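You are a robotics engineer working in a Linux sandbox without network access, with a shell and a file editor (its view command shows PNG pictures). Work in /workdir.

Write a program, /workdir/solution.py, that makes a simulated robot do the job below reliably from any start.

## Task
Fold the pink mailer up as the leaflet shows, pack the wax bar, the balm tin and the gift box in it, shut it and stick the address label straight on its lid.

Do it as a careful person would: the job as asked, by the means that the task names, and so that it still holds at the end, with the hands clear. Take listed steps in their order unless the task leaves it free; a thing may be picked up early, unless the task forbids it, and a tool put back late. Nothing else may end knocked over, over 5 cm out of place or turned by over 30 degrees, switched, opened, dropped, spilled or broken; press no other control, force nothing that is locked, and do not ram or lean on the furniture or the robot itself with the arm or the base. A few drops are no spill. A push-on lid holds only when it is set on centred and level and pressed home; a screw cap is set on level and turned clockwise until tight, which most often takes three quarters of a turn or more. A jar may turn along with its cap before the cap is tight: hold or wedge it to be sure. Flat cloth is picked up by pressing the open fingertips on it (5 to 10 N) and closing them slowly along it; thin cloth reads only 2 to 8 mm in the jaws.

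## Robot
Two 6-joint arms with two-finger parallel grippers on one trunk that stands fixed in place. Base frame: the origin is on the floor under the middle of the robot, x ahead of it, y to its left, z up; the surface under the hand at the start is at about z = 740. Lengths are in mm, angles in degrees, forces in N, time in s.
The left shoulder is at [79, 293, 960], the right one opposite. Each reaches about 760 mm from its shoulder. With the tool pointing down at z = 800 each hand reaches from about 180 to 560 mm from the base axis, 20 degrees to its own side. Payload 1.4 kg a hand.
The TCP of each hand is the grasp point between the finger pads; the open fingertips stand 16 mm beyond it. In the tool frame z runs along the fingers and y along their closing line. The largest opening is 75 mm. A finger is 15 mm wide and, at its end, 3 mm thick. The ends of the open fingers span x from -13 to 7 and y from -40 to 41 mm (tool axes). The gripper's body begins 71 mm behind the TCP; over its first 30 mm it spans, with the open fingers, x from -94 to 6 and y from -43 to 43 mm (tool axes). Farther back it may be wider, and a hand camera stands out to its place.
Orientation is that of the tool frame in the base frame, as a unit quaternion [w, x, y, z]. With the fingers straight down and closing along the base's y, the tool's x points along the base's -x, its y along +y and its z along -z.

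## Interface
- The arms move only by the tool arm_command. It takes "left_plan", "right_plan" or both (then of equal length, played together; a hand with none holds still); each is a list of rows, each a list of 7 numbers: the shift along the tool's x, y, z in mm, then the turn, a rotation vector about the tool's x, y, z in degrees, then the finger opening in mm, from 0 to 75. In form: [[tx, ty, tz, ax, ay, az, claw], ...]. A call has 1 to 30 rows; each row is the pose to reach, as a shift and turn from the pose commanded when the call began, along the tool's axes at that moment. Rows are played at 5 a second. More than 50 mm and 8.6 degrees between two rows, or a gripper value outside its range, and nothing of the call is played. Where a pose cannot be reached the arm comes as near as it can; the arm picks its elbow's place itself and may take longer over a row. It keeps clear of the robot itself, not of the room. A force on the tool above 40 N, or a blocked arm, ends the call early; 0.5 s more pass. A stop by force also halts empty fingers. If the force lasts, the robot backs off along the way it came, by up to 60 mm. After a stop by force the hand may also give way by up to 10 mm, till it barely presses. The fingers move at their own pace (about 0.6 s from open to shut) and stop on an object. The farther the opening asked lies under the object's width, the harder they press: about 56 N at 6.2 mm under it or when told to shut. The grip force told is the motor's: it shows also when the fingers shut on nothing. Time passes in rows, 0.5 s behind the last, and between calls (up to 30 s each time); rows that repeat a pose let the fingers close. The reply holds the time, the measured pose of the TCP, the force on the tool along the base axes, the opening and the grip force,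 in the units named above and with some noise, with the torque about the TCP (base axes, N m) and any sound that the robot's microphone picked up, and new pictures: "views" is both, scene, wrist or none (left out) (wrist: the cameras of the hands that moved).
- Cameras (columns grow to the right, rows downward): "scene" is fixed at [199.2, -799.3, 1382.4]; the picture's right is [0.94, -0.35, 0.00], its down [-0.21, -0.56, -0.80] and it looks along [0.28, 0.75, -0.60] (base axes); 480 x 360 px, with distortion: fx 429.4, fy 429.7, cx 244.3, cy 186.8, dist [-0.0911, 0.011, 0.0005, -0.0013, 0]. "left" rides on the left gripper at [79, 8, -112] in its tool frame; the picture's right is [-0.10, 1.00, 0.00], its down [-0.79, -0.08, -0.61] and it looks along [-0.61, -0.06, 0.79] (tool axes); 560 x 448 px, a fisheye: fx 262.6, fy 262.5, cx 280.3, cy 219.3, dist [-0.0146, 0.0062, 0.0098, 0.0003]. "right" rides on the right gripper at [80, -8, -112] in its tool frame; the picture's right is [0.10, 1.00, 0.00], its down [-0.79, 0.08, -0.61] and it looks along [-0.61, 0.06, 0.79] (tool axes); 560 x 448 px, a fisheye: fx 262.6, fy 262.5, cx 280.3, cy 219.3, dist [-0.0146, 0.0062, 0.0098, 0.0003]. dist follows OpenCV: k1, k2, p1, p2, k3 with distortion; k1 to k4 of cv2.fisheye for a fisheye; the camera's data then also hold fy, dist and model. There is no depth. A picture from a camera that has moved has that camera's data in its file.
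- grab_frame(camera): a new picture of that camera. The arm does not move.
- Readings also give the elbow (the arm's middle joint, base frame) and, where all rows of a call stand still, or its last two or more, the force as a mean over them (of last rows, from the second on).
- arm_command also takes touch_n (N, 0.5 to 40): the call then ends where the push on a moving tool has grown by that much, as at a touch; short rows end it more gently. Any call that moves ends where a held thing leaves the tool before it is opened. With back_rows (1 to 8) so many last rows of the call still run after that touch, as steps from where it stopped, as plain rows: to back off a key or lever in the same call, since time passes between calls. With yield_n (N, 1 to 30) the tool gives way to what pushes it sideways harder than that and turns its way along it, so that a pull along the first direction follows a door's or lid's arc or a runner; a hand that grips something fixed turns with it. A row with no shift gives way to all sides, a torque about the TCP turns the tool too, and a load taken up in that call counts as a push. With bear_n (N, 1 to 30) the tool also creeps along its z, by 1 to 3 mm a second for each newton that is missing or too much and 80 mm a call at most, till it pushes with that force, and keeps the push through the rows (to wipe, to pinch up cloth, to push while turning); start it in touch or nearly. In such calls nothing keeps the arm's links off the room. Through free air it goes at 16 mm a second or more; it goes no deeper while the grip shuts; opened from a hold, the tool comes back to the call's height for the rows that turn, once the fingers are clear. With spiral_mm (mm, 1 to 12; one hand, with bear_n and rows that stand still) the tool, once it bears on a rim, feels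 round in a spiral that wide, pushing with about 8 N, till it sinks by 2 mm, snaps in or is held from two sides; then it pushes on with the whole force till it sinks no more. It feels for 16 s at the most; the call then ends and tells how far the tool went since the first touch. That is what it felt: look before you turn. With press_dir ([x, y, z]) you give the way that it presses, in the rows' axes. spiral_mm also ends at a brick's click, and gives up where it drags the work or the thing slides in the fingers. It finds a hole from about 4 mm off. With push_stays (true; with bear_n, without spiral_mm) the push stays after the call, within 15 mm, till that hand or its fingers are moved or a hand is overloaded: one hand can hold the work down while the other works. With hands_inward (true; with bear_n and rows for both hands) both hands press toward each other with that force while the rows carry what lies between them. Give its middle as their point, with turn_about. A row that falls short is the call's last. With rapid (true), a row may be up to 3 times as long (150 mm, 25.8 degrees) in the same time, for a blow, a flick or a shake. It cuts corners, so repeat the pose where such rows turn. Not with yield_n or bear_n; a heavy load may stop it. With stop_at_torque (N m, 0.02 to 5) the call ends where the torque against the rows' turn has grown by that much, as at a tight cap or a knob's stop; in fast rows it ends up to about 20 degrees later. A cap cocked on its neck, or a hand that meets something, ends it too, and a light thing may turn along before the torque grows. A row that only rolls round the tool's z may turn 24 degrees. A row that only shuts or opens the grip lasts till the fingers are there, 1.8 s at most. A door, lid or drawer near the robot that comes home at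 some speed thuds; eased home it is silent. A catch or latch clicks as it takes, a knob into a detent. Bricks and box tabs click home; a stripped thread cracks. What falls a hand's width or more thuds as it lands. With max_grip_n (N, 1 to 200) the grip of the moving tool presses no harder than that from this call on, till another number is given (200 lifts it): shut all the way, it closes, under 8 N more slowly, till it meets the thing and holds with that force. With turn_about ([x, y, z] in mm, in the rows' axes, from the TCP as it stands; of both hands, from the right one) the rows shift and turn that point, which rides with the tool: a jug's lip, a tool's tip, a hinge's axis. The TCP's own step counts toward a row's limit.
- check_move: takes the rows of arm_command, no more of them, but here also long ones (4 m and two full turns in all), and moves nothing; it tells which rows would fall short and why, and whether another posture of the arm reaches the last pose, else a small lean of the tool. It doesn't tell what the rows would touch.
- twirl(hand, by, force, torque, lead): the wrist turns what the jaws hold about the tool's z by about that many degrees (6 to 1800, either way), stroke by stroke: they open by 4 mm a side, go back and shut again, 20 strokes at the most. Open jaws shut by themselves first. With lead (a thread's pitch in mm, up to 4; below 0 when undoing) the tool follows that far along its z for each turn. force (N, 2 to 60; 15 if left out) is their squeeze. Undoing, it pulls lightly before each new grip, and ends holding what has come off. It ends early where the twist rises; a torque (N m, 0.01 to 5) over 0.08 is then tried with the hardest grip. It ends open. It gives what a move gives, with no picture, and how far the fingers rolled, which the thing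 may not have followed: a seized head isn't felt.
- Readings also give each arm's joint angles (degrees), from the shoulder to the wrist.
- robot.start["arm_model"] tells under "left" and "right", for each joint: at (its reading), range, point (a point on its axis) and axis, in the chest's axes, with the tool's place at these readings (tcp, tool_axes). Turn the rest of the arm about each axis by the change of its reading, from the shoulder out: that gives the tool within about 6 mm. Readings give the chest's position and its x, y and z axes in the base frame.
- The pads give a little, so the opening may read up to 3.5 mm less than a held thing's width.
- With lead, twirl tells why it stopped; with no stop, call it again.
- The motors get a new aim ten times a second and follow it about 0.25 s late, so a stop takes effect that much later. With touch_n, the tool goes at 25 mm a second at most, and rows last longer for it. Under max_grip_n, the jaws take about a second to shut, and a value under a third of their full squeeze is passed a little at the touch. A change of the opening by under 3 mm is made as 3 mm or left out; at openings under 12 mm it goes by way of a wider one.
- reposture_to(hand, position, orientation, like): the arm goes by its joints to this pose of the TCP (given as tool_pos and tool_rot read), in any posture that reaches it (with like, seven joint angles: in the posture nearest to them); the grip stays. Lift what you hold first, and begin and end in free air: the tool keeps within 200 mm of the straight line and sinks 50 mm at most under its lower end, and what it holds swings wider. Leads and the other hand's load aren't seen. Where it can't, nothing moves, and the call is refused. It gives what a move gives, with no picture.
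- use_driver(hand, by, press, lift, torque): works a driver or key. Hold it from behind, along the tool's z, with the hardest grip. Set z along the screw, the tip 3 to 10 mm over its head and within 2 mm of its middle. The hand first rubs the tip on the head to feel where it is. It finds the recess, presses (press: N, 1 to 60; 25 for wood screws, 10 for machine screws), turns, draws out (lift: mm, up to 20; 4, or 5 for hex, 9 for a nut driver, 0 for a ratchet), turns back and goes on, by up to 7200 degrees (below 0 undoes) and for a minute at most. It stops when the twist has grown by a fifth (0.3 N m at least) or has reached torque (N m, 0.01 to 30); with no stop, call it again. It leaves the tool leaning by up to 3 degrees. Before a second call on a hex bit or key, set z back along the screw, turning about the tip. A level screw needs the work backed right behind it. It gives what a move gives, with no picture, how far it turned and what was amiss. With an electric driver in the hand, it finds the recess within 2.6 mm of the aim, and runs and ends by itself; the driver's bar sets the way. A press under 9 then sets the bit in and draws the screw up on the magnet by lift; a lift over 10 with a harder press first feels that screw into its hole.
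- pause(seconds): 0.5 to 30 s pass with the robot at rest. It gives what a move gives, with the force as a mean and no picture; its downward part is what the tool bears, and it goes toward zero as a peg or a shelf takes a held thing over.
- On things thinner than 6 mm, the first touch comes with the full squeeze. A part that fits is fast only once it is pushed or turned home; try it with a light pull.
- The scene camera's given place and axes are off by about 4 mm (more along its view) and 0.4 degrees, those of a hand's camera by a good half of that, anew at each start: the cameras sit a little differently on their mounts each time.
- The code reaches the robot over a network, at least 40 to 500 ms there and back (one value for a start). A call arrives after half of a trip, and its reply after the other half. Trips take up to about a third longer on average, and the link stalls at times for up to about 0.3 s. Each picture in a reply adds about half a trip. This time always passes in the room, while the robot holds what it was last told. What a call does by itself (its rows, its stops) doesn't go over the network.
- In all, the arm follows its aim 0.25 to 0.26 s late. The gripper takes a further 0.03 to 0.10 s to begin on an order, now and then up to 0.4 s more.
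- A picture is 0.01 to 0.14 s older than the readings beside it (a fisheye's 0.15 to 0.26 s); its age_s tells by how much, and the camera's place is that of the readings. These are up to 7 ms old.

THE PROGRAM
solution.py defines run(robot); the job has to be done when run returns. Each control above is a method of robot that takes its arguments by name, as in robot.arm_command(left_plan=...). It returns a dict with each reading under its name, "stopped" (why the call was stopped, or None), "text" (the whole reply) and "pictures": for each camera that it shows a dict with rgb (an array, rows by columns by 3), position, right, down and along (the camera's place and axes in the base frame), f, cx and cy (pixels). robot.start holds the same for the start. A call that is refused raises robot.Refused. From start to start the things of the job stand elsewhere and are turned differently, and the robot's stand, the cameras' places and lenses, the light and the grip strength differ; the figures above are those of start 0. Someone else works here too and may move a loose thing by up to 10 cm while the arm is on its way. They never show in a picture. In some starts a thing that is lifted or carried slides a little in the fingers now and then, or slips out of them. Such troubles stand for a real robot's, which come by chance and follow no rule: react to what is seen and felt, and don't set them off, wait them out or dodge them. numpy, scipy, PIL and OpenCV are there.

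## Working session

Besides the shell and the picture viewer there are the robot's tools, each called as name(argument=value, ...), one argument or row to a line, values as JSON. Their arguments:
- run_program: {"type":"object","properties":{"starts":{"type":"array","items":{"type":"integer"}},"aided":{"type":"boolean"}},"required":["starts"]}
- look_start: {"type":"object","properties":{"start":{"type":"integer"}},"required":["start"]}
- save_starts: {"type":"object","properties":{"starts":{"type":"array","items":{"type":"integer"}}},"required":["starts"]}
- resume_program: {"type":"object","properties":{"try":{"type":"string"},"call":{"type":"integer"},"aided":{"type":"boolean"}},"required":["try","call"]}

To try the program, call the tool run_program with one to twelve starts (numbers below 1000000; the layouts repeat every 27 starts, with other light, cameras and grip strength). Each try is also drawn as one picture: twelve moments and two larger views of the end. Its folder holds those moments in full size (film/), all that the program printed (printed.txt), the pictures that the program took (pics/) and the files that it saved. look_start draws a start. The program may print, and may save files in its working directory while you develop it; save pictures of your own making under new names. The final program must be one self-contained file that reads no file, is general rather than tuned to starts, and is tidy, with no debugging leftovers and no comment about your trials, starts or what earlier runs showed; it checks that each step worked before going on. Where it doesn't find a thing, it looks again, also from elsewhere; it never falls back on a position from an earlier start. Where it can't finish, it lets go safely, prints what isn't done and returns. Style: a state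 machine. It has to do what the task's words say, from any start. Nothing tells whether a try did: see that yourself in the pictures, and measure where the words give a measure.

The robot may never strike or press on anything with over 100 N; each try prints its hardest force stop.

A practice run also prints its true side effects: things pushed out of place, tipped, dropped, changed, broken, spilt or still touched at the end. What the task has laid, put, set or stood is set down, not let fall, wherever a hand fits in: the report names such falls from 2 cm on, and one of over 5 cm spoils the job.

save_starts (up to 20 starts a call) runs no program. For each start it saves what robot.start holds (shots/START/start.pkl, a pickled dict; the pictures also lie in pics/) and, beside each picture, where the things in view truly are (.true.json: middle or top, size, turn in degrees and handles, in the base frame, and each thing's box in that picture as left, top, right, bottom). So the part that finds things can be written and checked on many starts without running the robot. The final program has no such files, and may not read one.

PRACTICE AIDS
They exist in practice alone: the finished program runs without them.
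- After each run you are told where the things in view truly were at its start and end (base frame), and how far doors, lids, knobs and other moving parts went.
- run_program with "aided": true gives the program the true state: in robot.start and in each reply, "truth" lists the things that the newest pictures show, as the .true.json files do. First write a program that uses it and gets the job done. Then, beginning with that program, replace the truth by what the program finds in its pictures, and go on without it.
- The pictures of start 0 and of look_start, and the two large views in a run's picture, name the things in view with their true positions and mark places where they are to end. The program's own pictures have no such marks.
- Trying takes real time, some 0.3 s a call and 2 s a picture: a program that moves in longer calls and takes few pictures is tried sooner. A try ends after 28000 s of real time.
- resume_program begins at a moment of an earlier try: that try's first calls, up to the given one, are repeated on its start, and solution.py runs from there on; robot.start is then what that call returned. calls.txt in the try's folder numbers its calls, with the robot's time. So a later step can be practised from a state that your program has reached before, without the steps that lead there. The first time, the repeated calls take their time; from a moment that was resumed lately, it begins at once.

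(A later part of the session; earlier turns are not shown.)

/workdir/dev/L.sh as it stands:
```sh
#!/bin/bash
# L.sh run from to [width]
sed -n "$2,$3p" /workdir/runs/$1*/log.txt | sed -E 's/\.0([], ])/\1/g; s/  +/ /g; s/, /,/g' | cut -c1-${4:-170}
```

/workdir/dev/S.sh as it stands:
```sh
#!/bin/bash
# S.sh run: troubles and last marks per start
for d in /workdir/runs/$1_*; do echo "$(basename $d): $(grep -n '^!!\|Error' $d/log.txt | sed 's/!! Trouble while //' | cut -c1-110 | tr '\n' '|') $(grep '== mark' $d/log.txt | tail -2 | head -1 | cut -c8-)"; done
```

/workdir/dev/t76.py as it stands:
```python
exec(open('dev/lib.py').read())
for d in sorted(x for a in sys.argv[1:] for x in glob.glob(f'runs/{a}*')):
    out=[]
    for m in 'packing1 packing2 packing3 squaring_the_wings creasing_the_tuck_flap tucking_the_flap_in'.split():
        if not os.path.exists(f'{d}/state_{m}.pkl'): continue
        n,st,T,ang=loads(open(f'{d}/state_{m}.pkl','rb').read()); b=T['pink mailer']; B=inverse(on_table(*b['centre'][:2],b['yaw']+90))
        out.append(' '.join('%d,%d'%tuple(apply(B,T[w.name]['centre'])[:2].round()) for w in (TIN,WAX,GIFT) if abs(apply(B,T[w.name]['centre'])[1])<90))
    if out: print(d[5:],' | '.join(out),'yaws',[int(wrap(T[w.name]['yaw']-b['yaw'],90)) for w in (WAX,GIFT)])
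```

run_program(
  starts=[8,10,12,13,16,17,18,19],
  aided=true,
)

```text
start 8: the program ran to its end; ended at 965 s after 453 calls; force stops 0; side effects: none; picture: runs/120_start8/film.png
truly, at the start (base frame, mm): pink mailer middle [363.0, 31.0, 741.0], turned -66.0 degrees; wax bar middle [401.0, 344.0, 753.0], turned -106.0 degrees; pink mailer inside top [366.0, 33.0, 743.0], turned -66.0 degrees; balm tin middle [315.0, 364.0, 753.0], turned -95.0 degrees; gift box middle [486.0, 325.0, 753.0], turned -99.0 degrees; address label middle [377.0, -346.0, 815.0], turned -80.0 degrees; pink mailer front wall middle [282.0, -5.0, 741.0], turned to 0.0 degrees (shut 90.0, open 0.0); pink mailer right front ear middle [331.0, -110.0, 741.0], turned to -0.0 degrees (shut 90.0, open 0.0); pink mailer left inner wall middle [281.0, 211.0, 741.0], turned to 0.0 degrees (shut 90.0, open 0.0); pink mailer left wall top middle [296.0, 179.0, 741.0], turned to 0.0 degrees (shut 90.0, open 0.0); pink mailer right outer wall middle [415.0, -83.0, 741.0], turned to -0.0 degrees (shut 90.0, open 0.0); pink mailer left outer wall middle [310.0, 146.0, 741.0], turned to -0.0 degrees (shut 90.0, open 0.0); pink mailer left front ear middle [235.0, 100.0, 741.0], turned to -0.0 degrees (shut 90.0, open 0.0); pink mailer left back ear middle [395.0, 172.0, 741.0], turned to 0.0 degrees (shut 90.0, open 0.0); pink mailer right wall top middle [430.0, -116.0, 741.0], turned to 0.0 degrees (shut 90.0, open 0.0); order tray middle [401.0, 344.0, 744.0], turned -103.0 degrees
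truly, at the end (base frame, mm): pink mailer middle [461.0, 28.0, 741.0], turned -91.0 degrees; wax bar middle [471.0, 17.0, 752.0], turned 180.0 degrees; pink mailer inside top [465.0, 28.0, 743.0], turned -91.0 degrees; balm tin middle [452.0, 66.0, 752.0], turned -154.0 degrees; gift box middle [463.0, -31.0, 752.0], turned 179.0 degrees; address label middle [377.0, -346.0, 815.0], turned -80.0 degrees; pink mailer right wall top middle [460.0, -62.0, 807.0], turned to 85.0 degrees (shut 90.0, open 0.0); pink mailer right inner wall middle [460.0, -59.0, 775.0], turned to 95.3 degrees (shut 90.0, open 0.0); pink mailer right outer wall middle [460.0, -65.0, 774.0], turned to 89.6 degrees (shut 90.0, open 0.0); pink mailer front wall middle [404.0, 29.0, 774.0], turned to 89.5 degrees (shut 90.0, open 0.0); pink mailer right lid wing middle [543.0, -79.0, 855.0], turned to 0.1 degrees (shut 90.0, open 0.0); pink mailer back wall middle [518.0, 28.0, 774.0], turned to 89.5 degrees (shut 90.0, open 0.0); pink mailer lid middle [544.0, 27.0, 855.0], turned to -27.5 degrees (shut 90.0, open 0.0); pink mailer left wall top middle [462.0, 118.0, 806.0], turned to 90.5 degrees (shut 90.0, open 0.0); pink mailer left inner wall middle [462.0, 114.0, 774.0], turned to 88.8 degrees (shut 90.0, open 0.0); pink mailer left outer wall middle [462.0, 122.0, 774.0], turned to 89.6 degrees (shut 90.0, open 0.0)
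truly, parts that move: pink mailer front wall turns from 90 (shut) to 0 (open) degrees: 0 at the start, 0 to 146.9 on the way, 89.5 at the end; pink mailer right front ear turns from 90 (shut) to 0 (open) degrees: -0 at the start, -27.9 to 139.6 on the way, 89.5 at the end; pink mailer left inner wall turns from 90 (shut) to 0 (open) degrees: 0 at the start, 0 to 106.1 on the way, 88.8 at the end; pink mailer left wall top turns from 90 (shut) to 0 (open) degrees: 0 at the start, 0 to 98.5 on the way, 90.5 at the end; pink mailer right outer wall turns from 90 (shut) to 0 (open) degrees: -0 at the start, -0 to 95.4 on the way, 89.6 at the end; pink mailer left outer wall turns from 90 (shut) to 0 (open) degrees: -0 at the start, -0 to 95.6 on the way, 89.6 at the end; pink mailer left front ear turns from 90 (shut) to 0 (open) degrees: -0 at the start, -27.9 to 147.1 on the way, 89.5 at the end; pink mailer left back ear turns from 90 (shut) to 0 (open) degrees: 0 at the start, 0 to 144.3 on the way, 89.5 at the end

start 10: the program ran to its end; ended at 1246 s after 538 calls; force stops 0; side effects: none; picture: runs/120_start10/film.png
truly, at the start (base frame, mm): pink mailer middle [384.0, -99.0, 741.0], turned -93.0 degrees; wax bar middle [452.0, 234.0, 753.0], turned -87.0 degrees; pink mailer inside top [388.0, -99.0, 743.0], turned -93.0 degrees; balm tin middle [364.0, 225.0, 753.0], turned -76.0 degrees; gift box middle [539.0, 242.0, 753.0], turned -80.0 degrees; address label middle [437.0, -414.0, 815.0], turned -97.0 degrees; pink mailer right outer wall middle [378.0, -225.0, 741.0], turned to -0.0 degrees (shut 90.0, open 0.0); pink mailer right front ear middle [291.0, -209.0, 741.0], turned to -0.0 degrees (shut 90.0, open 0.0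); pink mailer right wall top middle [376.0, -260.0, 741.0], turned to 0.0 degrees (shut 90.0, open 0.0); pink mailer front wall middle [296.0, -94.0, 741.0], turned to 0.0 degrees (shut 90.0, open 0.0); pink mailer right inner wall middle [374.0, -296.0, 741.0], turned to 0.0 degrees (shut 90.0, open 0.0); pink mailer right back ear middle [466.0, -218.0, 741.0], turned to 0.0 degrees (shut 90.0, open 0.0); pink mailer back wall middle [473.0, -104.0, 741.0], turned to -0.0 degrees (shut 90.0, open 0.0); pink mailer left front ear middle [303.0, 21.0, 741.0], turned to -0.0 degrees (shut 90.0, open 0.0); pink mailer left outer wall middle [391.0, 27.0, 741.0], turned to -0.0 degrees (shut 90.0, open 0.0); pink mailer right lid wing middle [555.0, -214.0, 741.0], turned to 0.0 degrees (shut 90.0, open 0.0)
truly, at the end (base frame, mm): address label middle [426.0, -29.0, 806.0], turned -88.0 degrees; pink mailer left wall top middle [425.0, 81.0, 807.0], turned to 90.1 degrees (shut 90.0, open 0.0); pink mailer right wall top middle [423.0, -99.0, 807.0], turned to 89.3 degrees (shut 90.0, open 0.0); pink mailer left lid wing middle [426.0, 73.0, 780.0], turned to 89.1 degrees (shut 90.0, open 0.0); pink mailer right lid wing middle [424.0, -91.0, 780.0], turned to 89.1 degrees (shut 90.0, open 0.0); pink mailer right outer wall middle [423.0, -103.0, 774.0], turned to 89.6 degrees (shut 90.0, open 0.0); pink mailer left outer wall middle [425.0, 85.0, 774.0], turned to 89.6 degrees (shut 90.0, open 0.0); pink mailer right inner wall middle [423.0, -95.0, 775.0], turned to 90.0 degrees (shut 90.0, open 0.0); pink mailer left inner wall middle [425.0, 77.0, 775.0], turned to 89.3 degrees (shut 90.0, open 0.0); pink mailer lid middle [424.0, -9.0, 804.0], turned to 91.3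 degrees (shut 90.0, open 0.0); order tray middle [452.0, 234.0, 744.0], turned -84.0 degrees; pink mailer front wall middle [367.0, -9.0, 774.0], turned to 89.3 degrees (shut 90.0, open 0.0); label feeder middle [475.0, -418.0, 777.0], turned -97.0 degrees
truly, parts that move: pink mailer right outer wall turns from 90 (shut) to 0 (open) degrees: -0 at the start, -0 to 95.2 on the way, 89.6 at the end; pink mailer right front ear turns from 90 (shut) to 0 (open) degrees: -0 at the start, -27.9 to 141.2 on the way, 89.5 at the end; pink mailer right wall top turns from 90 (shut) to 0 (open) degrees: 0 at the start, 0 to 98.8 on the way, 89.3 at the end; pink mailer front wall turns from 90 (shut) to 0 (open) degrees: 0 at the start, 0 to 147 on the way, 89.3 at the end; pink mailer right inner wall turns from 90 (shut) to 0 (open) degrees: 0 at the start, 0 to 111.5 on the way, 90 at the end; pink mailer right back ear turns from 90 (shut) to 0 (open) degrees: 0 at the start, 0 to 140.1 on the way, 89.5 at the end; pink mailer back wall turns from 90 (shut) to 0 (open) degrees: -0 at the start, -0 to 91.2 on the way, 91.1 at the end; pink mailer left front ear turns from 90 (shut) to 0 (open) degrees: -0 at the start, -27.9 to 150.9 on the way, 89.5 at the end

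start 12: the program ran to its end; ended at 1171 s after 503 calls; force stops 0; side effects: none; picture: runs/120_start12/film.png
truly, at the start (base frame, mm): pink mailer middle [387.0, -116.0, 741.0], turned -66.0 degrees; wax bar middle [465.0, 270.0, 753.0], turned -109.0 degrees; pink mailer inside top [390.0, -114.0, 743.0], turned -66.0 degrees; balm tin middle [381.0, 294.0, 753.0], turned -98.0 degrees; gift box middle [550.0, 246.0, 753.0], turned -102.0 degrees; address label middle [467.0, -447.0, 815.0], turned -81.0 degrees; pink mailer front wall middle [306.0, -153.0, 741.0], turned to 0.0 degrees (shut 90.0, open 0.0); pink mailer left front ear middle [260.0, -47.0, 741.0], turned to -0.0 degrees (shut 90.0, open 0.0); pink mailer left outer wall middle [335.0, -1.0, 741.0], turned to -0.0 degrees (shut 90.0, open 0.0); pink mailer left wall top middle [320.0, 31.0, 741.0], turned to 0.0 degrees (shut 90.0, open 0.0); pink mailer back wall middle [468.0, -79.0, 741.0], turned to -0.0 degrees (shut 90.0, open 0.0); pink mailer left back ear middle [419.0, 25.0, 741.0], turned to 0.0 degrees (shut 90.0, open 0.0); pink mailer left inner wall middle [306.0, 64.0, 741.0], turned to 0.0 degrees (shut 90.0, open 0.0); pink mailer right front ear middle [354.0, -257.0, 741.0], turned to -0.0 degrees (shut 90.0, open 0.0); pink mailer right outer wall middle [439.0, -231.0, 741.0], turned to -0.0 degrees (shut 90.0, open 0.0); pink mailer right wall top middle [454.0, -263.0, 741.0], turned to 0.0 degrees (shut 90.0, open 0.0)
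truly, at the end (base frame, mm): address label middle [435.0, -19.0, 806.0], turned -72.0 degrees; pink mailer left wall top middle [408.0, 84.0, 807.0], turned to 90.4 degrees (shut 90.0, open 0.0); pink mailer right wall top middle [455.0, -90.0, 807.0], turned to 88.8 degrees (shut 90.0, open 0.0); pink mailer left lid wing middle [411.0, 77.0, 780.0], turned to 89.3 degrees (shut 90.0, open 0.0); pink mailer left outer wall middle [407.0, 87.0, 774.0], turned to 89.6 degrees (shut 90.0, open 0.0); pink mailer right lid wing middle [455.0, -82.0, 780.0], turned to 89.1 degrees (shut 90.0, open 0.0); pink mailer right outer wall middle [456.0, -93.0, 774.0], turned to 89.6 degrees (shut 90.0, open 0.0); pink mailer left inner wall middle [409.0, 80.0, 774.0], turned to 89.0 degrees (shut 90.0, open 0.0); pink mailer right inner wall middle [454.0, -87.0, 775.0], turned to 90.6 degrees (shut 90.0, open 0.0); pink mailer lid middle [432.0, -3.0, 804.0], turned to 91.3 degrees (shut 90.0, open 0.0); pink mailer front wall middle [377.0, -18.0, 774.0], turned to 89.3 degrees (shut 90.0, open 0.0); order tray middle [465.0, 270.0, 744.0], turned -106.0 degrees; label feeder middle [504.0, -441.0, 777.0], turned -81.0 degrees; mailer leaflet middle [806.0, -115.0, 873.0], turned -86.0 degrees
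truly, parts that move: pink mailer front wall turns from 90 (shut) to 0 (open) degrees: 0 at the start, 0 to 146.2 on the way, 89.3 at the end; pink mailer left front ear turns from 90 (shut) to 0 (open) degrees: -0 at the start, -26.8 to 149.2 on the way, 89.5 at the end; pink mailer left outer wall turns from 90 (shut) to 0 (open) degrees: -0 at the start, -0 to 95.4 on the way, 89.6 at the end; pink mailer left wall top turns from 90 (shut) to 0 (open) degrees: 0 at the start, 0 to 98.2 on the way, 90.4 at the end; pink mailer back wall turns from 90 (shut) to 0 (open) degrees: -0 at the start, -0 to 91.2 on the way, 91.1 at the end; pink mailer left back ear turns from 90 (shut) to 0 (open) degrees: 0 at the start, 0 to 141.5 on the way, 89.5 at the end; pink mailer left inner wall turns from 90 (shut) to 0 (open) degrees: 0 at the start, 0 to 103.8 on the way, 89 at the end; pink mailer right front ear turns from 90 (shut) to 0 (open) degrees: -0 at the start, -26.8 to 141.9 on the way, 89.5 at the end

start 13: the program ran to its end; ended at 1299 s after 499 calls; force stops 0; side effects: none; picture: runs/120_start13/film.png
truly, at the start (base frame, mm): pink mailer middle [380.0, -39.0, 741.0], turned -100.0 degrees; wax bar middle [434.0, 320.0, 753.0], turned -90.0 degrees; pink mailer inside top [384.0, -39.0, 743.0], turned -100.0 degrees; balm tin middle [346.0, 315.0, 753.0], turned -79.0 degrees; gift box middle [522.0, 325.0, 753.0], turned -83.0 degrees; address label middle [439.0, -390.0, 815.0], turned -100.0 degrees; pink mailer left inner wall middle [415.0, 155.0, 741.0], turned to 0.0 degrees (shut 90.0, open 0.0); pink mailer left wall top middle [409.0, 121.0, 741.0], turned to 0.0 degrees (shut 90.0, open 0.0); pink mailer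 left front ear middle [315.0, 90.0, 741.0], turned to -0.0 degrees (shut 90.0, open 0.0); order tray middle [434.0, 320.0, 744.0], turned -87.0 degrees; pink mailer left outer wall middle [403.0, 85.0, 741.0], turned to -0.0 degrees (shut 90.0, open 0.0); label feeder middle [476.0, -396.0, 777.0], turned -100.0 degrees; pink mailer left back ear middle [487.0, 59.0, 741.0], turned to 0.0 degrees (shut 90.0, open 0.0); pink mailer right inner wall middle [345.0, -233.0, 741.0], turned to 0.0 degrees (shut 90.0, open 0.0); pink mailer front wall middle [293.0, -23.0, 741.0], turned to 0.0 degrees (shut 90.0, open 0.0); pink mailer right wall top middle [351.0, -198.0, 741.0], turned to 0.0 degrees (shut 90.0, open 0.0)
truly, at the end (base frame, mm): address label middle [421.0, -34.0, 806.0], turned -93.0 degrees; pink mailer left wall top middle [423.0, 86.0, 807.0], turned to 81.9 degrees (shut 90.0, open 0.0); pink mailer right wall top middle [413.0, -94.0, 807.0], turned to 88.8 degrees (shut 90.0, open 0.0); pink mailer left outer wall middle [423.0, 89.0, 774.0], turned to 89.6 degrees (shut 90.0, open 0.0); pink mailer right lid wing middle [415.0, -87.0, 780.0], turned to 89.1 degrees (shut 90.0, open 0.0); pink mailer right outer wall middle [413.0, -98.0, 774.0], turned to 89.6 degrees (shut 90.0, open 0.0); pink mailer left inner wall middle [422.0, 82.0, 775.0], turned to 97.4 degrees (shut 90.0, open 0.0); pink mailer right inner wall middle [413.0, -91.0, 775.0], turned to 90.6 degrees (shut 90.0, open 0.0); pink mailer lid middle [418.0, -4.0, 804.0], turned to 91.4 degrees (shut 90.0, open 0.0); pink mailer front wall middle [361.0, -1.0, 774.0], turned to 89.3 degrees (shut 90.0, open 0.0); order tray middle [434.0, 320.0, 744.0], turned -87.0 degrees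; label feeder middle [476.0, -396.0, 777.0], turned -100.0 degrees
truly, parts that move: pink mailer left inner wall turns from 90 (shut) to 0 (open) degrees: 0 at the start, 0 to 98.9 on the way, 97.4 at the end; pink mailer left wall top turns from 90 (shut) to 0 (open) degrees: 0 at the start, 0 to 98.4 on the way, 81.9 at the end; pink mailer left front ear turns from 90 (shut) to 0 (open) degrees: -0 at the start, -23.2 to 138.1 on the way, 89.5 at the end; pink mailer left outer wall turns from 90 (shut) to 0 (open) degrees: -0 at the start, -0 to 95.5 on the way, 89.6 at the end; pink mailer left back ear turns from 90 (shut) to 0 (open) degrees: 0 at the start, 0 to 144.2 on the way, 89.5 at the end; pink mailer right inner wall turns from 90 (shut) to 0 (open) degrees: 0 at the start, 0 to 111.5 on the way, 90.6 at the end; pink mailer front wall turns from 90 (shut) to 0 (open) degrees: 0 at the start, 0 to 144.9 on the way, 89.3 at the end; pink mailer right wall top turns from 90 (shut) to 0 (open) degrees: 0 at the start, 0 to 98.3 on the way, 88.8 at the end

start 16: the program ran to its end; ended at 1242 s after 547 calls; force stops 0; side effects: none; picture: runs/120_start16/film.png
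truly, at the start (base frame, mm): pink mailer middle [462.0, -56.0, 741.0], turned -70.0 degrees; wax bar middle [532.0, 314.0, 753.0], turned -95.0 degrees; pink mailer inside top [466.0, -55.0, 743.0], turned -70.0 degrees; balm tin middle [444.0, 316.0, 753.0], turned -84.0 degrees; gift box middle [620.0, 311.0, 753.0], turned -88.0 degrees; address label middle [535.0, -400.0, 815.0], turned -69.0 degrees; label feeder middle [570.0, -387.0, 777.0], turned -69.0 degrees; pink mailer right front ear middle [421.0, -195.0, 741.0], turned to -0.0 degrees (shut 90.0, open 0.0); pink mailer right inner wall middle [531.0, -241.0, 741.0], turned to 0.0 degrees (shut 90.0, open 0.0); pink mailer right wall top middle [519.0, -208.0, 741.0], turned to 0.0 degrees (shut 90.0, open 0.0); order tray middle [532.0, 314.0, 744.0], turned -92.0 degrees; pink mailer right outer wall middle [506.0, -174.0, 741.0], turned to -0.0 degrees (shut 90.0, open 0.0); pink mailer front wall middle [379.0, -87.0, 741.0], turned to 0.0 degrees (shut 90.0, open 0.0)
truly, at the end (base frame, mm): address label middle [434.0, -21.0, 806.0], turned -75.0 degrees; pink mailer left wall top middle [405.0, 81.0, 807.0], turned to 88.4 degrees (shut 90.0, open 0.0); pink mailer right wall top middle [452.0, -93.0, 807.0], turned to 89.8 degrees (shut 90.0, open 0.0); pink mailer left lid wing middle [408.0, 74.0, 780.0], turned to 89.1 degrees (shut 90.0, open 0.0); pink mailer left outer wall middle [404.0, 84.0, 774.0], turned to 89.6 degrees (shut 90.0, open 0.0); pink mailer right lid wing middle [452.0, -85.0, 780.0], turned to 89.1 degrees (shut 90.0, open 0.0); pink mailer left inner wall middle [406.0, 77.0, 775.0], turned to 90.9 degrees (shut 90.0, open 0.0); pink mailer right outer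 wall middle [453.0, -96.0, 774.0], turned to 89.6 degrees (shut 90.0, open 0.0); pink mailer right inner wall middle [451.0, -90.0, 775.0], turned to 89.5 degrees (shut 90.0, open 0.0); pink mailer lid middle [429.0, -6.0, 804.0], turned to 91.4 degrees (shut 90.0, open 0.0); pink mailer front wall middle [374.0, -21.0, 774.0], turned to 89.4 degrees (shut 90.0, open 0.0); label feeder middle [570.0, -387.0, 777.0], turned -69.0 degrees; order tray middle [532.0, 314.0, 744.0], turned -92.0 degrees
truly, parts that move: pink mailer right front ear turns from 90 (shut) to 0 (open) degrees: -0 at the start, -17.5 to 144.9 on the way, 89.5 at the end; pink mailer right inner wall turns from 90 (shut) to 0 (open) degrees: 0 at the start, 0 to 107.5 on the way, 89.5 at the end; pink mailer right wall top turns from 90 (shut) to 0 (open) degrees: 0 at the start, 0 to 98.6 on the way, 89.8 at the end; pink mailer right outer wall turns from 90 (shut) to 0 (open) degrees: -0 at the start, -0 to 95.9 on the way, 89.6 at the end; pink mailer front wall turns from 90 (shut) to 0 (open) degrees: 0 at the start, 0 to 142.8 on the way, 89.4 at the end; pink mailer left front ear turns from 90 (shut) to 0 (open) degrees: -0 at the start, -17.5 to 150.9 on the way, 89.5 at the end; pink mailer left outer wall turns from 90 (shut) to 0 (open) degrees: -0 at the start, -0 to 94.1 on the way, 89.6 at the end; pink mailer right back ear turns from 90 (shut) to 0 (open) degrees: 0 at the start, 0 to 143.6 on the way, 89.5 at the end

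start 17: the program ran to its end; ended at 860 s after 369 calls; force stops 0; side effects: none; picture: runs/120_start17/film.png
truly, at the start (base frame, mm): pink mailer middle [418.0, 46.0, 741.0], turned -76.0 degrees; wax bar middle [534.0, 371.0, 753.0], turned -95.0 degrees; pink mailer inside top [421.0, 47.0, 743.0], turned -76.0 degrees; balm tin middle [446.0, 373.0, 753.0], turned -84.0 degrees; gift box middle [622.0, 368.0, 753.0], turned -88.0 degrees; address label middle [515.0, -244.0, 815.0], turned -120.0 degrees; label feeder middle [548.0, -263.0, 777.0], turned -120.0 degrees; pink mailer right inner wall middle [464.0, -146.0, 741.0], turned to 0.0 degrees (shut 90.0, open 0.0); pink mailer right front ear middle [359.0, -87.0, 741.0], turned to -0.0 degrees (shut 90.0, open 0.0); pink mailer right wall top middle [456.0, -112.0, 741.0], turned to 0.0 degrees (shut 90.0, open 0.0); orange t-shirt middle [661.0, -469.0, 770.0], its own corners (two of the hem, then the upper outer ends) [[673.0, -501.0, 749.0], [679.0, -475.0, 741.0], [748.0, -411.0, 741.0], [562.0, -496.0, 742.0]], the middle of its top edge [645.0, -426.0, 742.0], 22% lying open; pink mailer right outer wall middle [447.0, -77.0, 741.0], turned to -0.0 degrees (shut 90.0, open 0.0); order tray middle [534.0, 371.0, 744.0], turned -92.0 degrees; pink mailer left inner wall middle [371.0, 237.0, 741.0], turned to 0.0 degrees (shut 90.0, open 0.0)
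truly, at the end (base frame, mm): pink mailer middle [382.0, -16.0, 758.0], turned -92.0 degrees; wax bar middle [534.0, 371.0, 753.0], turned -95.0 degrees; balm tin middle [446.0, 373.0, 753.0], turned -84.0 degrees; gift box middle [622.0, 368.0, 753.0], turned -88.0 degrees; address label middle [515.0, -244.0, 815.0], turned -120.0 degrees; pink mailer right front ear middle [354.0, -108.0, 802.0], turned to 83.7 degrees (shut 90.0, open 0.0); pink mailer left inner wall middle [408.0, 94.0, 829.0], turned to 67.9 degrees (shut 90.0, open 0.0); pink mailer right outer wall middle [381.0, -141.0, 768.0], turned to 17.9 degrees (shut 90.0, open 0.0); pink mailer left front ear middle [361.0, 78.0, 802.0], turned to 81.7 degrees (shut 90.0, open 0.0); pink mailer left wall top middle [403.0, 120.0, 808.0], turned to 28.1 degrees (shut 90.0, open 0.0); pink mailer front wall middle [333.0, -14.0, 807.0], turned to 81.4 degrees (shut 90.0, open 0.0); pink mailer right wall top middle [383.0, -175.0, 778.0], turned to 0.9 degrees (shut 90.0, open 0.0); pink mailer left outer wall middle [394.0, 98.0, 782.0], turned to 48.9 degrees (shut 90.0, open 0.0); pink mailer right back ear middle [454.0, -116.0, 774.0], turned to 73.2 degrees (shut 90.0, open 0.0); pink mailer left back ear middle [461.0, 75.0, 775.0], turned to 79.5 degrees (shut 90.0, open 0.0); pink mailer right inner wall middle [385.0, -208.0, 790.0], turned to 1.0 degrees (shut 90.0, open 0.0)
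truly, parts that move: pink mailer right inner wall turns from 90 (shut) to 0 (open) degrees: 0 at the start, 0 to 4.7 on the way, 1 at the end; pink mailer right front ear turns from 90 (shut) to 0 (open) degrees: -0 at the start, -25.3 to 143.2 on the way, 83.7 at the end; pink mailer right wall top turns from 90 (shut) to 0 (open) degrees: 0 at the start, 0 to 5.6 on the way, 0.9 at the end; pink mailer right outer wall turns from 90 (shut) to 0 (open) degrees: -0 at the start, -0 to 95.4 on the way, 17.9 at the end; pink mailer left inner wall turns from 90 (shut) to 0 (open) degrees: 0 at the start, 0 to 114.5 on the way, 67.9 at the end; pink mailer front wall turns from 90 (shut) to 0 (open) degrees: 0 at the start, 0 to 145.7 on the way, 81.4 at the end; pink mailer right back ear turns from 90 (shut) to 0 (open) degrees: 0 at the start, 0 to 142.6 on the way, 73.2 at the end; pink mailer left front ear turns from 90 (shut) to 0 (open) degrees: -0 at the start, -25.3 to 135.4 on the way, 81.7 at the end

start 18: the program ran to its end; ended at 1412 s after 564 calls; force stops 0; side effects: none; picture: runs/120_start18/film.png
truly, at the start (base frame, mm): pink mailer middle [429.0, -98.0, 741.0], turned -78.0 degrees; wax bar middle [509.0, 248.0, 753.0], turned -83.0 degrees; pink mailer inside top [433.0, -97.0, 743.0], turned -78.0 degrees; balm tin middle [422.0, 233.0, 753.0], turned -72.0 degrees; gift box middle [596.0, 262.0, 753.0], turned -76.0 degrees; address label middle [503.0, -424.0, 815.0], turned -117.0 degrees; pink mailer front wall middle [342.0, -117.0, 741.0], turned to 0.0 degrees (shut 90.0, open 0.0); pink mailer right front ear middle [367.0, -229.0, 741.0], turned to -0.0 degrees (shut 90.0, open 0.0); pink mailer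 left front ear middle [319.0, -4.0, 741.0], turned to -0.0 degrees (shut 90.0, open 0.0); pink mailer right outer wall middle [455.0, -221.0, 741.0], turned to -0.0 degrees (shut 90.0, open 0.0); pink mailer left outer wall middle [402.0, 25.0, 741.0], turned to -0.0 degrees (shut 90.0, open 0.0); pink mailer right wall top middle [463.0, -256.0, 741.0], turned to 0.0 degrees (shut 90.0, open 0.0); pink mailer left wall top middle [395.0, 60.0, 741.0], turned to 0.0 degrees (shut 90.0, open 0.0); pink mailer back wall middle [516.0, -79.0, 741.0], turned to -0.0 degrees (shut 90.0, open 0.0); pink mailer right inner wall middle [470.0, -291.0, 741.0], turned to 0.0 degrees (shut 90.0, open 0.0); pink mailer right back ear middle [539.0, -192.0, 741.0], turned to 0.0 degrees (shut 90.0, open 0.0)
truly, at the end (base frame, mm): address label middle [430.0, -80.0, 806.0], turned -84.0 degrees; pink mailer left wall top middle [415.0, 29.0, 807.0], turned to 90.3 degrees (shut 90.0, open 0.0); pink mailer right wall top middle [433.0, -150.0, 807.0], turned to 89.3 degrees (shut 90.0, open 0.0); pink mailer left lid wing middle [417.0, 21.0, 780.0], turned to 89.1 degrees (shut 90.0, open 0.0); pink mailer left outer wall middle [415.0, 32.0, 774.0], turned to 89.6 degrees (shut 90.0, open 0.0); pink mailer left inner wall middle [416.0, 25.0, 774.0], turned to 89.1 degrees (shut 90.0, open 0.0); pink mailer right lid wing middle [434.0, -142.0, 780.0], turned to 89.1 degrees (shut 90.0, open 0.0); pink mailer right outer wall middle [434.0, -154.0, 774.0], turned to 89.6 degrees (shut 90.0, open 0.0); pink mailer right inner wall middle [433.0, -147.0, 775.0], turned to 90.0 degrees (shut 90.0, open 0.0); pink mailer lid middle [425.0, -61.0, 804.0], turned to 91.4 degrees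 (shut 90.0, open 0.0); pink mailer front wall middle [368.0, -66.0, 774.0], turned to 89.3 degrees (shut 90.0, open 0.0); order tray middle [509.0, 248.0, 744.0], turned -80.0 degrees; label feeder middle [537.0, -441.0, 777.0], turned -117.0 degrees
truly, parts that move: pink mailer front wall turns from 90 (shut) to 0 (open) degrees: 0 at the start, 0 to 145.8 on the way, 89.3 at the end; pink mailer right front ear turns from 90 (shut) to 0 (open) degrees: -0 at the start, -25.6 to 140.4 on the way, 89.5 at the end; pink mailer left front ear turns from 90 (shut) to 0 (open) degrees: -0 at the start, -25.6 to 149.5 on the way, 89.5 at the end; pink mailer right outer wall turns from 90 (shut) to 0 (open) degrees: -0 at the start, -0 to 95.8 on the way, 89.6 at the end; pink mailer left outer wall turns from 90 (shut) to 0 (open) degrees: -0 at the start, -0 to 95.4 on the way, 89.6 at the end; pink mailer right wall top turns from 90 (shut) to 0 (open) degrees: 0 at the start, 0 to 98.5 on the way, 89.3 at the end; pink mailer left wall top turns from 90 (shut) to 0 (open) degrees: 0 at the start, 0 to 98.5 on the way, 90.3 at the end; pink mailer back wall turns from 90 (shut) to 0 (open) degrees: -0 at the start, -0.1 to 91.2 on the way, 91 at the end

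start 19: the program ran to its end; ended at 839 s after 352 calls; force stops 1, the hardest at 41 N; side effects: none; picture: runs/120_start19/film.png
truly, at the start (base frame, mm): pink mailer middle [387.0, 24.0, 741.0], turned -104.0 degrees; wax bar middle [463.0, 353.0, 753.0], turned -96.0 degrees; pink mailer inside top [391.0, 23.0, 743.0], turned -104.0 degrees; balm tin middle [375.0, 357.0, 753.0], turned -85.0 degrees; gift box middle [551.0, 349.0, 753.0], turned -89.0 degrees; address label middle [465.0, -332.0, 815.0], turned -106.0 degrees; label feeder middle [502.0, -343.0, 777.0], turned -106.0 degrees; pink mailer right inner wall middle [340.0, -167.0, 741.0], turned to 0.0 degrees (shut 90.0, open 0.0); pink mailer right wall top middle [348.0, -133.0, 741.0], turned to 0.0 degrees (shut 90.0, open 0.0); pink mailer right outer wall middle [357.0, -98.0, 741.0], turned to -0.0 degrees (shut 90.0, open 0.0); order tray middle [463.0, 353.0, 744.0], turned -93.0 degrees; orange t-shirt middle [611.0, -519.0, 770.0], its own corners (two of the hem, then the upper outer ends) [[623.0, -551.0, 749.0], [630.0, -525.0, 741.0], [698.0, -461.0, 741.0], [512.0, -546.0, 742.0]], the middle of its top edge [595.0, -475.0, 742.0], 22% lying open; pink mailer right back ear middle [445.0, -108.0, 741.0], turned to 0.0 degrees (shut 90.0, open 0.0); pink mailer right front ear middle [274.0, -67.0, 741.0], turned to -0.0 degrees (shut 90.0, open 0.0); pink mailer right lid wing middle [533.0, -121.0, 741.0], turned to 0.0 degrees (shut 90.0, open 0.0)
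truly, at the end (base frame, mm): pink mailer middle [432.0, -16.0, 758.0], turned -95.0 degrees; wax bar middle [463.0, 353.0, 753.0], turned -96.0 degrees; balm tin middle [375.0, 357.0, 753.0], turned -85.0 degrees; gift box middle [551.0, 349.0, 753.0], turned -89.0 degrees; address label middle [465.0, -332.0, 815.0], turned -106.0 degrees; pink mailer right front ear middle [398.0, -107.0, 802.0], turned to 83.2 degrees (shut 90.0, open 0.0); pink mailer left inner wall middle [463.0, 95.0, 831.0], turned to 66.2 degrees (shut 90.0, open 0.0); pink mailer left front ear middle [414.0, 74.0, 802.0], turned to 94.1 degrees (shut 90.0, open 0.0); pink mailer right outer wall middle [424.0, -140.0, 768.0], turned to 18.8 degrees (shut 90.0, open 0.0); pink mailer front wall middle [381.0, -12.0, 806.0], turned to 79.6 degrees (shut 90.0, open 0.0); pink mailer left wall top middle [458.0, 119.0, 808.0], turned to 24.0 degrees (shut 90.0, open 0.0); pink mailer right wall top middle [425.0, -174.0, 779.0], turned to 1.0 degrees (shut 90.0, open 0.0); pink mailer left outer wall middle [448.0, 98.0, 781.0], turned to 48.9 degrees (shut 90.0, open 0.0); pink mailer right back ear middle [498.0, -120.0, 775.0], turned to 72.7 degrees (shut 90.0, open 0.0); pink mailer right inner wall middle [426.0, -208.0, 791.0], turned to 1.0 degrees (shut 90.0, open 0.0); pink mailer left back ear middle [514.0, 71.0, 776.0], turned to 82.1 degrees (shut 90.0, open 0.0)
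truly, parts that move: pink mailer right inner wall turns from 90 (shut) to 0 (open) degrees: 0 at the start, 0 to 4.6 on the way, 1 at the end; pink mailer right wall top turns from 90 (shut) to 0 (open) degrees: 0 at the start, 0 to 5.5 on the way, 1 at the end; pink mailer right outer wall turns from 90 (shut) to 0 (open) degrees: -0 at the start, -0 to 95.8 on the way, 18.8 at the end; pink mailer right back ear turns from 90 (shut) to 0 (open) degrees: 0 at the start, 0 to 142.2 on the way, 72.7 at the end; pink mailer right front ear turns from 90 (shut) to 0 (open) degrees: -0 at the start, -17.8 to 142.5 on the way, 83.2 at the end; pink mailer right lid wing turns from 90 (shut) to 0 (open) degrees: 0 at the start, 0 to 0.2 on the way, 0.2 at the end; pink mailer front wall turns from 90 (shut) to 0 (open) degrees: 0 at the start, 0 to 143 on the way, 79.6 at the end; pink mailer back wall turns from 90 (shut) to 0 (open) degrees: -0 at the start, -0 to 81.8 on the way, 37.3 at the end
```

```bash
cd /workdir && dev/S.sh 120 | cut -c1-220; python3 dev/t76.py 120
```

```text
120_start10:   None 538 t 1244.7
120_start12:   None 503 t 1169.8
120_start13:   None 499 t 1295.5
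120_start16:   None 547 t 1240.5
120_start17: 109:rolling the left wall: the tabs do not click home.|115:rolling the left wall: the left wall is not between the fingers.|121:rolling the left wall: the left wall is not between the fingers.|122:!! Not don
120_start18:   None 564 t 1409.9
120_start19: 106:rolling the left wall: the tabs do not click home.|112:rolling the left wall: the left wall is not between the fingers.|119:rolling the left wall: the arm was stopped: stopped in row 4 (left hand): the f
120_start8: 149:packing: the gift box does not lie in its place.|168:packing: the fingers missed the gift box.|184:packing: the fingers missed the gift box.|185:!! Not done: packing, and the steps after it.|  None 453 t 
120_start10 10,-1 | 0,47 10,-2 | 0,48 10,0 2,-49 | -8,49 5,-2 -4,-51 | -11,48 4,-2 -4,-51 | -11,48 5,-2 -4,-50 yaws [1, 1]
120_start12 11,-1 | -2,47 11,-2 | -2,49 11,0 2,-48 | -9,50 8,0 -2,-48 | -10,49 8,0 -4,-48 | -10,50 8,0 -4,-48 yaws [-2, -2]
120_start13 11,-4 | 1,47 11,-4 | 0,49 11,0 0,-48 | -14,48 5,-1 -5,-49 | -15,47 4,-1 -7,-50 | -15,47 4,-2 -7,-50 yaws [0, 0]
120_start16 13,-1 | 3,48 13,-1 | 3,50 13,2 1,-46 | -8,50 8,2 -4,-47 | -9,50 8,2 -5,-47 | -9,50 8,2 -5,-47 yaws [-1, -1]
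120_start18 9,-2 | -1,45 9,-4 | -1,47 9,-2 0,-50 | -8,46 5,-2 -4,-51 | -8,53 2,1 -9,-49 | -8,52 3,0 -8,-50 yaws [0, -3]
120_start8 11,-3 | 1,47 11,-3 yaws [-1, -11]
```

```bash
cd /workdir && python3 dev/t72.py 120 | cut -c1-150; for r in 120_start17 120_start19; do dev/L.sh $r 1 400 150 | sed -n '/mark raising_the_back_wall+/,/!!/p' | grep -v "^\[[0-9]*\] [0-9]* " | cut -c1-150 | head -27; done
```

```text
120_start10 peak 141.8 rest 84.0 before 72.5 LFE88.0 RFE82.0 held 86.6/88.3 | L f87.1 b88.7 T81.0 I100.0 n1 | R f87.7 b87.1 T69.0 I110.0 n3
120_start12 peak 141.8 rest 84.0 before 70.7 LFE87.0 RFE82.0 held 86.0/88.3 | L f86.0 b88.9 T73.0 I100.0 n2 | R f87.7 b88.9 T73.0 I100.0 n2
120_start13 peak 139.1 rest 79.0 before 70.7 LFE84.0 RFE82.0 held 86.0/88.9 n0 | R f87.7 b87.1 T72.0 I102.0 n3
120_start16 peak 137.6 rest 78.0 before 68.3 LFE87.0 RFE84.0 held 83.7/89.4 | L f85.4 b89.4 T69.0 I110.0 n4 | R f87.7 b87.7 T71.0 I103.0 n2
120_start17 peak 139.6 rest 82.0 before 70.7 LFE82.0 RFE83.0 held 86.0/80.0 | L f84.3 b81.5 T65.0 I114.0 n0
120_start18 peak 140.4 rest 82.0 before 70.5 LFE87.0 RFE82.0 held 86.0/88.3 | L f86.0 b88.3 T70.0 I105.0 n2 | R f87.7 b88.9 T72.0 I102.0 n2
120_start19 peak 138.5 rest 79.0 before 69.4 LFE94.0 RFE83.0 held 84.3/80.8 | L f84.3 b81.5 T69.0 I111.0 n0
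120_start8 peak 140.9 rest 85.0 before 71.3 LFE86.0 RFE81.0 held 86.0/88.3 | L f87.7 b88.3 T86.0 I95.0 n1 | R f88.3 b86.6 T70.0 I106.0 n3
== mark raising_the_back_wall+ 220 t 528.1
 take_ear (70,) []
[223] gripped [416,100,741] -1 0 LBE=90 | l (75,90,38) (-1,0,-1) F(-3,1,1) w2
 place [380. -10. 0. 18. 18.]
[224] carried [374,-10,741] 0 0 back=18.4 LO=45 | l (71,91,37) (-5,1,-1) F(2,0,7) w2 r (72,-87,38) (-4,0,-1) F(1,1,4) w2
[230] seen (375,-8,0) [ 1.3 1.1 -0.6] sh0.99 LBE=91/91 LO=44/45 RBE=73
[231] ('heaved',79) [373,-10,741] 1 0 back=79.5 | l (33,88,38) (-3,1,-1) F(-2,-1,9) w2 r (-18,-153,175) (1,-1,0) F(1,-1,0) w75
[233] seen (374,-9,0) [ 0.3 -1.2 -0.3] sh0.99 back=79/80 LFE=96/82
== mark standing_the_walls_upright 233 t 560.3
[236] gripped [374,-10,742] 1 0 RFE=90 RBE=74 RO=40 | r (-37,-89,43) (0,1,-1) F(-1,1,1) w2
[237] ('heaved',89) [374,-10,741] 1 0 front=87.1 | r (-25,-88,36) (1,2,0) F(-2,0,3) w2
[243] seen (373,-9,0) [-0.4 -0.9 -0.4] sh0.99 front=89/86 LFE=84/82
[247] shut front=86 RBE=90 RO=35 | r (19,-87,9) (4,3,3) F(1,1,8) w2
[248] firm | r (19,-87,9) (4,3,3) F(0,-1,15) w2
[254] seen (376,-8,1) [1.4 0.2 0.1] sh0.99 front=84/86 LBE=80 RBE=77/90 RO=35/35
== mark leaning_the_lid_back 254 t 607.4
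[256] bent [377,-9,741] -1 0 back=80.4 lid=-54 | l (142,45,106) (0,0,-2) F(-1,1,4) w0
[258] leaning [377,-9,742] -1 0 lid=-30 | l (76,45,151) (0,0,1) F(2,-2,-1) w0
[261] seen (379,-7,-1) [ 2.3 -0.3 0.4] sh0.99 lid=-31 RBE=77/89
== mark rolling_the_left_wall 261 t 628.5
[265] upright front=84.3 back=80.8 LO=90 LT=7 LI=6 | l (30,88,120) (-1,-2,0) F(-2,2,1) w8
[266] rolled [377,-9,741] -1 0 LFE=89 LO=88 LT=71 LI=75 | l (30,78,35) (-1,0,0) F(-1,0,2) w41
[268] squared LBE=92 LI=81 | l (32,77,20) (-2,1,0) F(1,-1,27) w37
 ! 270 stopped in row 7 (left hand): the held thing left the tool; the commanded pose is now the measured one
[279] pinched [378,-9,741] -1 0 back=81.5 LBE=90 LT=65 LI=114 RO=21 | l (33,89,20) (-1,0,0) F(-2,1,31) w9
[287] pinched LI=111 | l (33,89,20) (-1,0,0) F(-1,1,30) w8
[295] pinched LT=69 LI=110 | l (34,88,20) (0,-1,0) F(-1,0,28) w10
== mark raising_the_back_wall+ 203 t 510.6
 take_ear (65,) []
[206] gripped [412,70,741] -1 0 LBE=90 | l (73,89,39) (0,-1,-2) F(0,1,1) w2
 place [420. -2. 0. 18. 18.]
[207] carried [418,-1,741] 0 0 back=24 | l (72,91,44) (-1,2,5) F(4,0,11) w2 r (72,-87,42) (-3,-1,0) F(-1,0,5) w2
[213] seen (419,1,-1) [ 2. 2. -0.3] sh0.99 LBE=85/90 RBE=73
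[214] ('heaved',79) [418,-1,741] 1 0 back=80.1 | l (32,88,37) (-3,1,1) F(-3,1,12) w2 r (-23,-154,175) (-1,0,0) F(1,1,0) w75
[216] seen (416,-1,0) [ 0.3 -0.1 -0.3] sh0.96 back=80/80 LBE=90/90 RO=40
== mark standing_the_walls_upright 216 t 543.5
[219] gripped RFE=90 RBE=74 RO=40 | r (-39,-89,44) (0,1,0) F(0,-1,0) w2
[220] ('heaved',89) front=87.1 | r (-26,-89,37) (0,1,1) F(-2,1,4) w2
[226] seen (417,-1,0) [ 0.7 -0.5 -0.6] sh0.99 front=85/85 LFE=93/94 RBE=78
[230] shut front=84.3 RBE=89 RO=17 | r (18,-87,8) (3,3,2) F(0,2,9) w2
[231] firm back=80.8 | r (17,-85,7) (2,5,1) F(2,0,14) w2
[237] seen (418,-1,1) [ 1.2 -0.5 0.2] sh0.99 LBE=80 RBE=78/90 RO=19/18
== mark leaning_the_lid_back 237 t 591.6
[239] bent [419,-1,741] 0 0 lid=-56 | l (143,48,107) (1,3,-1) F(-2,1,3) w0
[241] leaning [419,-1,742] 0 0 lid=-31 | l (76,45,153) (1,0,2) F(2,-1,-1) w0
[244] seen (420,0,0) [1.8 0.1 0.4] sh0.99 lid=-34 RBE=79/90
== mark rolling_the_left_wall 244 t 613.3
[248] upright LO=90 LT=7 LI=6 | l (27,89,119) (-5,-1,-1) F(-2,1,1) w10
[249] rolled [419,-1,741] 0 0 LFE=91 LO=88 LT=75 LI=69 | l (32,76,37) (1,-2,1) F(-2,1,3) w42
[251] squared LBE=93 LI=76 | l (34,77,23) (0,1,3) F(-4,2,30) w39
 ! 254 stopped in row 1 (left hand): the held thing left the tool; the commanded pose is now the measured one
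[262] pinched back=81.5 LBE=90 LT=69 LI=111 | l (36,92,24) (2,3,4) F(-4,1,33) w9
[270] pinched [420,-1,741] 0 0 LT=69 LI=111 | l (36,92,25) (2,3,5) F(-2,2,31) w8
[278] pinched LT=69 LI=111 | l (37,92,25) (3,3,5) F(-2,1,31) w9
```

```bash
cd /workdir && dev/L.sh 120_start8 132 168 150
```

```text
 ware balm (0,47,13) 0
 at wax (12,-5,4) 0.99 0.83 [ 0.7 -2.8 1.3 1.1] 0
 at balm (1,46,4) 0.84 1 [ 1.2 -2. 1.4 -0. ] 0
== mark packing2 359 t 790.1
 at gift (75,331,4) 0.95 1 [ 2.3 -2. 0.1 0.2] 0
 at gift (75,332,5) 0.98 1 [ 2. -1.6 0.8 0.1] 0
[366] gripped | l (65,333,10) (-1,0,-2) F(-1,0,1) w51
[368] seen (421,-7,2) [-0.7 0.1 -0.5] sh0.98 
[373] seen (422,-8,1) [ 0.2 -1.4 -0.6] sh0.99 
 at gift (-1,-53,92) [ 1. -0.9 2.1 0. -3.7 -0. ] 0.6 [ 0.8 -2.6 0.3 -0.4] 1
[377] lowered [422,-10,741] 2 0 | l (2,-50,10) (-1,3,-3) F(0,1,0) w51
 ware gift (1,-58,15) 1
[378] down | l (3,-43,7) (0,2,-1) F(0,0,4) w51
 ware gift (2,-52,12) 0
 at wax (12,-5,4) 1 0.86 [ 1.4 -2.3 1.3 1.1] 0
 at balm (1,45,4) 0.85 1 [ 1.4 -2.5 1.4 -0. ] 0
 at gift (4,-59,4) 0.98 0.73 [ 1. -8.7 1. -0.1] 0
!! Trouble while packing: the gift box does not lie in its place.
[389] seen (421,-8,2) [-1.1 0.2 -0.2] sh0.99 
== mark packing2+ 389 t 845.0
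[391] seen (421,-8,2) [-1.1 0.5 -0.2] sh0.99 
 place [440. 94. 0. 0. 18.]
[396] carried [439,90,741] 0 0 | l (-25,150,174) (0,0,-1) F(-1,-1,0) w75 r (-23,-92,56) (-3,-3,-1) F(0,0,4) w9
[402] seen (439,92,1) [-0. 0. -0.1] sh0.99 
 at wax (10,-5,4) 0.98 0.91 [-0.5 -1.5 1.3 0.7] 0
 at balm (1,45,4) 0.83 1 [ 0.3 -1.9 1.3 -0. ] 0
 at gift (2,-58,4) 1 0.82 [-0.5 -7.1 1. -3.4] 0
 reach (0,0,0) [(-2,'finger -1','o finger 1',6)]
 at gift (5,-55,4) 0.99 1 [ 2.8 -3.3 1.2 -0.2] 0
 pick (21,0) [(2,'finger -1','right outer',2),(3,'tip -1','right outer',1),(5,'finger -1','o tip 1',0)]
 reach (0,0,80) [(5,'finger -1','o tip 1',11),(8,'finger -1','o knuckles',0)]
 at gift (19,-59,4) 0.85 0.26 [16.5 -2. -8.9 7.2] 14
[413] gripped [450,108,741] -2 0 RT=88 RI=93 | l (4,-74,24) (8,-20,13) F(-2,-2,8) w9 r (-24,-148,178) (1,0,3) F(0,0,-1) w75
 ware wax (11,-11,12) 0
 ware balm (-7,39,12) 0
 ware gift (3,-59,12) 0
!! Trouble while packing: the fingers missed the gift box.
```

```bash
cd /workdir && for s in 13 10 16; do echo $s; dev/L.sh 120_start$s 1 400 150 | sed -n '/mark rolling_the_left/,$p' | grep -E "[LR]T=|heard" | sed -E 's/\[4[0-9,-]*\] [-0-9]* 0//; s/ \|.*w([0-9]+)$/ w\1/; s/seen.*sh/seen /' | grep -v -E "upright|rolled" | cut -c1-70 | paste -sd';' | cut -c1-1300; done
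```

```text
13
 ! 250 heard: click,click;[263] seen 0.96 LFE=90/90 LO=90/90 LT=90/82 LI=90/99 RFE=83 RBE=79;[278] pinched  RT=72 RI=102 w13;[286] pinched  front=86.5 back=86 RT=69 RI=111 w8; ! 291 heard: click,click;[294] pinched front=88.9 back=88.9 RT=88 RI=92 w9;[316] seen 0.98 front=90/89 RFE=90/90 RBE=90/90 RO=90/90 RT=90/89 RI=9
10
 ! 287 heard: click,click;[288] pinched front=87.1 LT=81 LI=100 w9;[290] 4 front=87.7 LT=90 LI=89 w16;[299] seen 0.97 LFE=90/90 LO=90/90 LT=90/92 LI=90/89 RFE=84 RBE=81;[317] pinched RT=69 RI=110 w10; ! 330 heard: click,click;[333] pinched front=88.9 back=88.9 RT=90 RI=90 w10;[355] seen 0.98 RFE=90/90 RBE=90/90 RO=90/90 RT=90/89 RI=90/90
16
[269] pinched front=85.4 LT=69 LI=110 w10;[293] pinched LT=79 LI=101 w9; ! 294 heard: click,click;[295] 10 front=87.1 LT=90 LI=90 w16;[304] seen 0.96 LO=90/90 LT=90/91 LI=90/90 RBE=81;[319] pinched  RT=71 RI=103 w13; ! 328 heard: click,click;[329] 4 front=88.3 back=88.3 RT=91 RI=88 w15;[348] seen 0.98 front=90/89 RBE=90/90 RO=90/90 RT=90/90 RI=90/89
```

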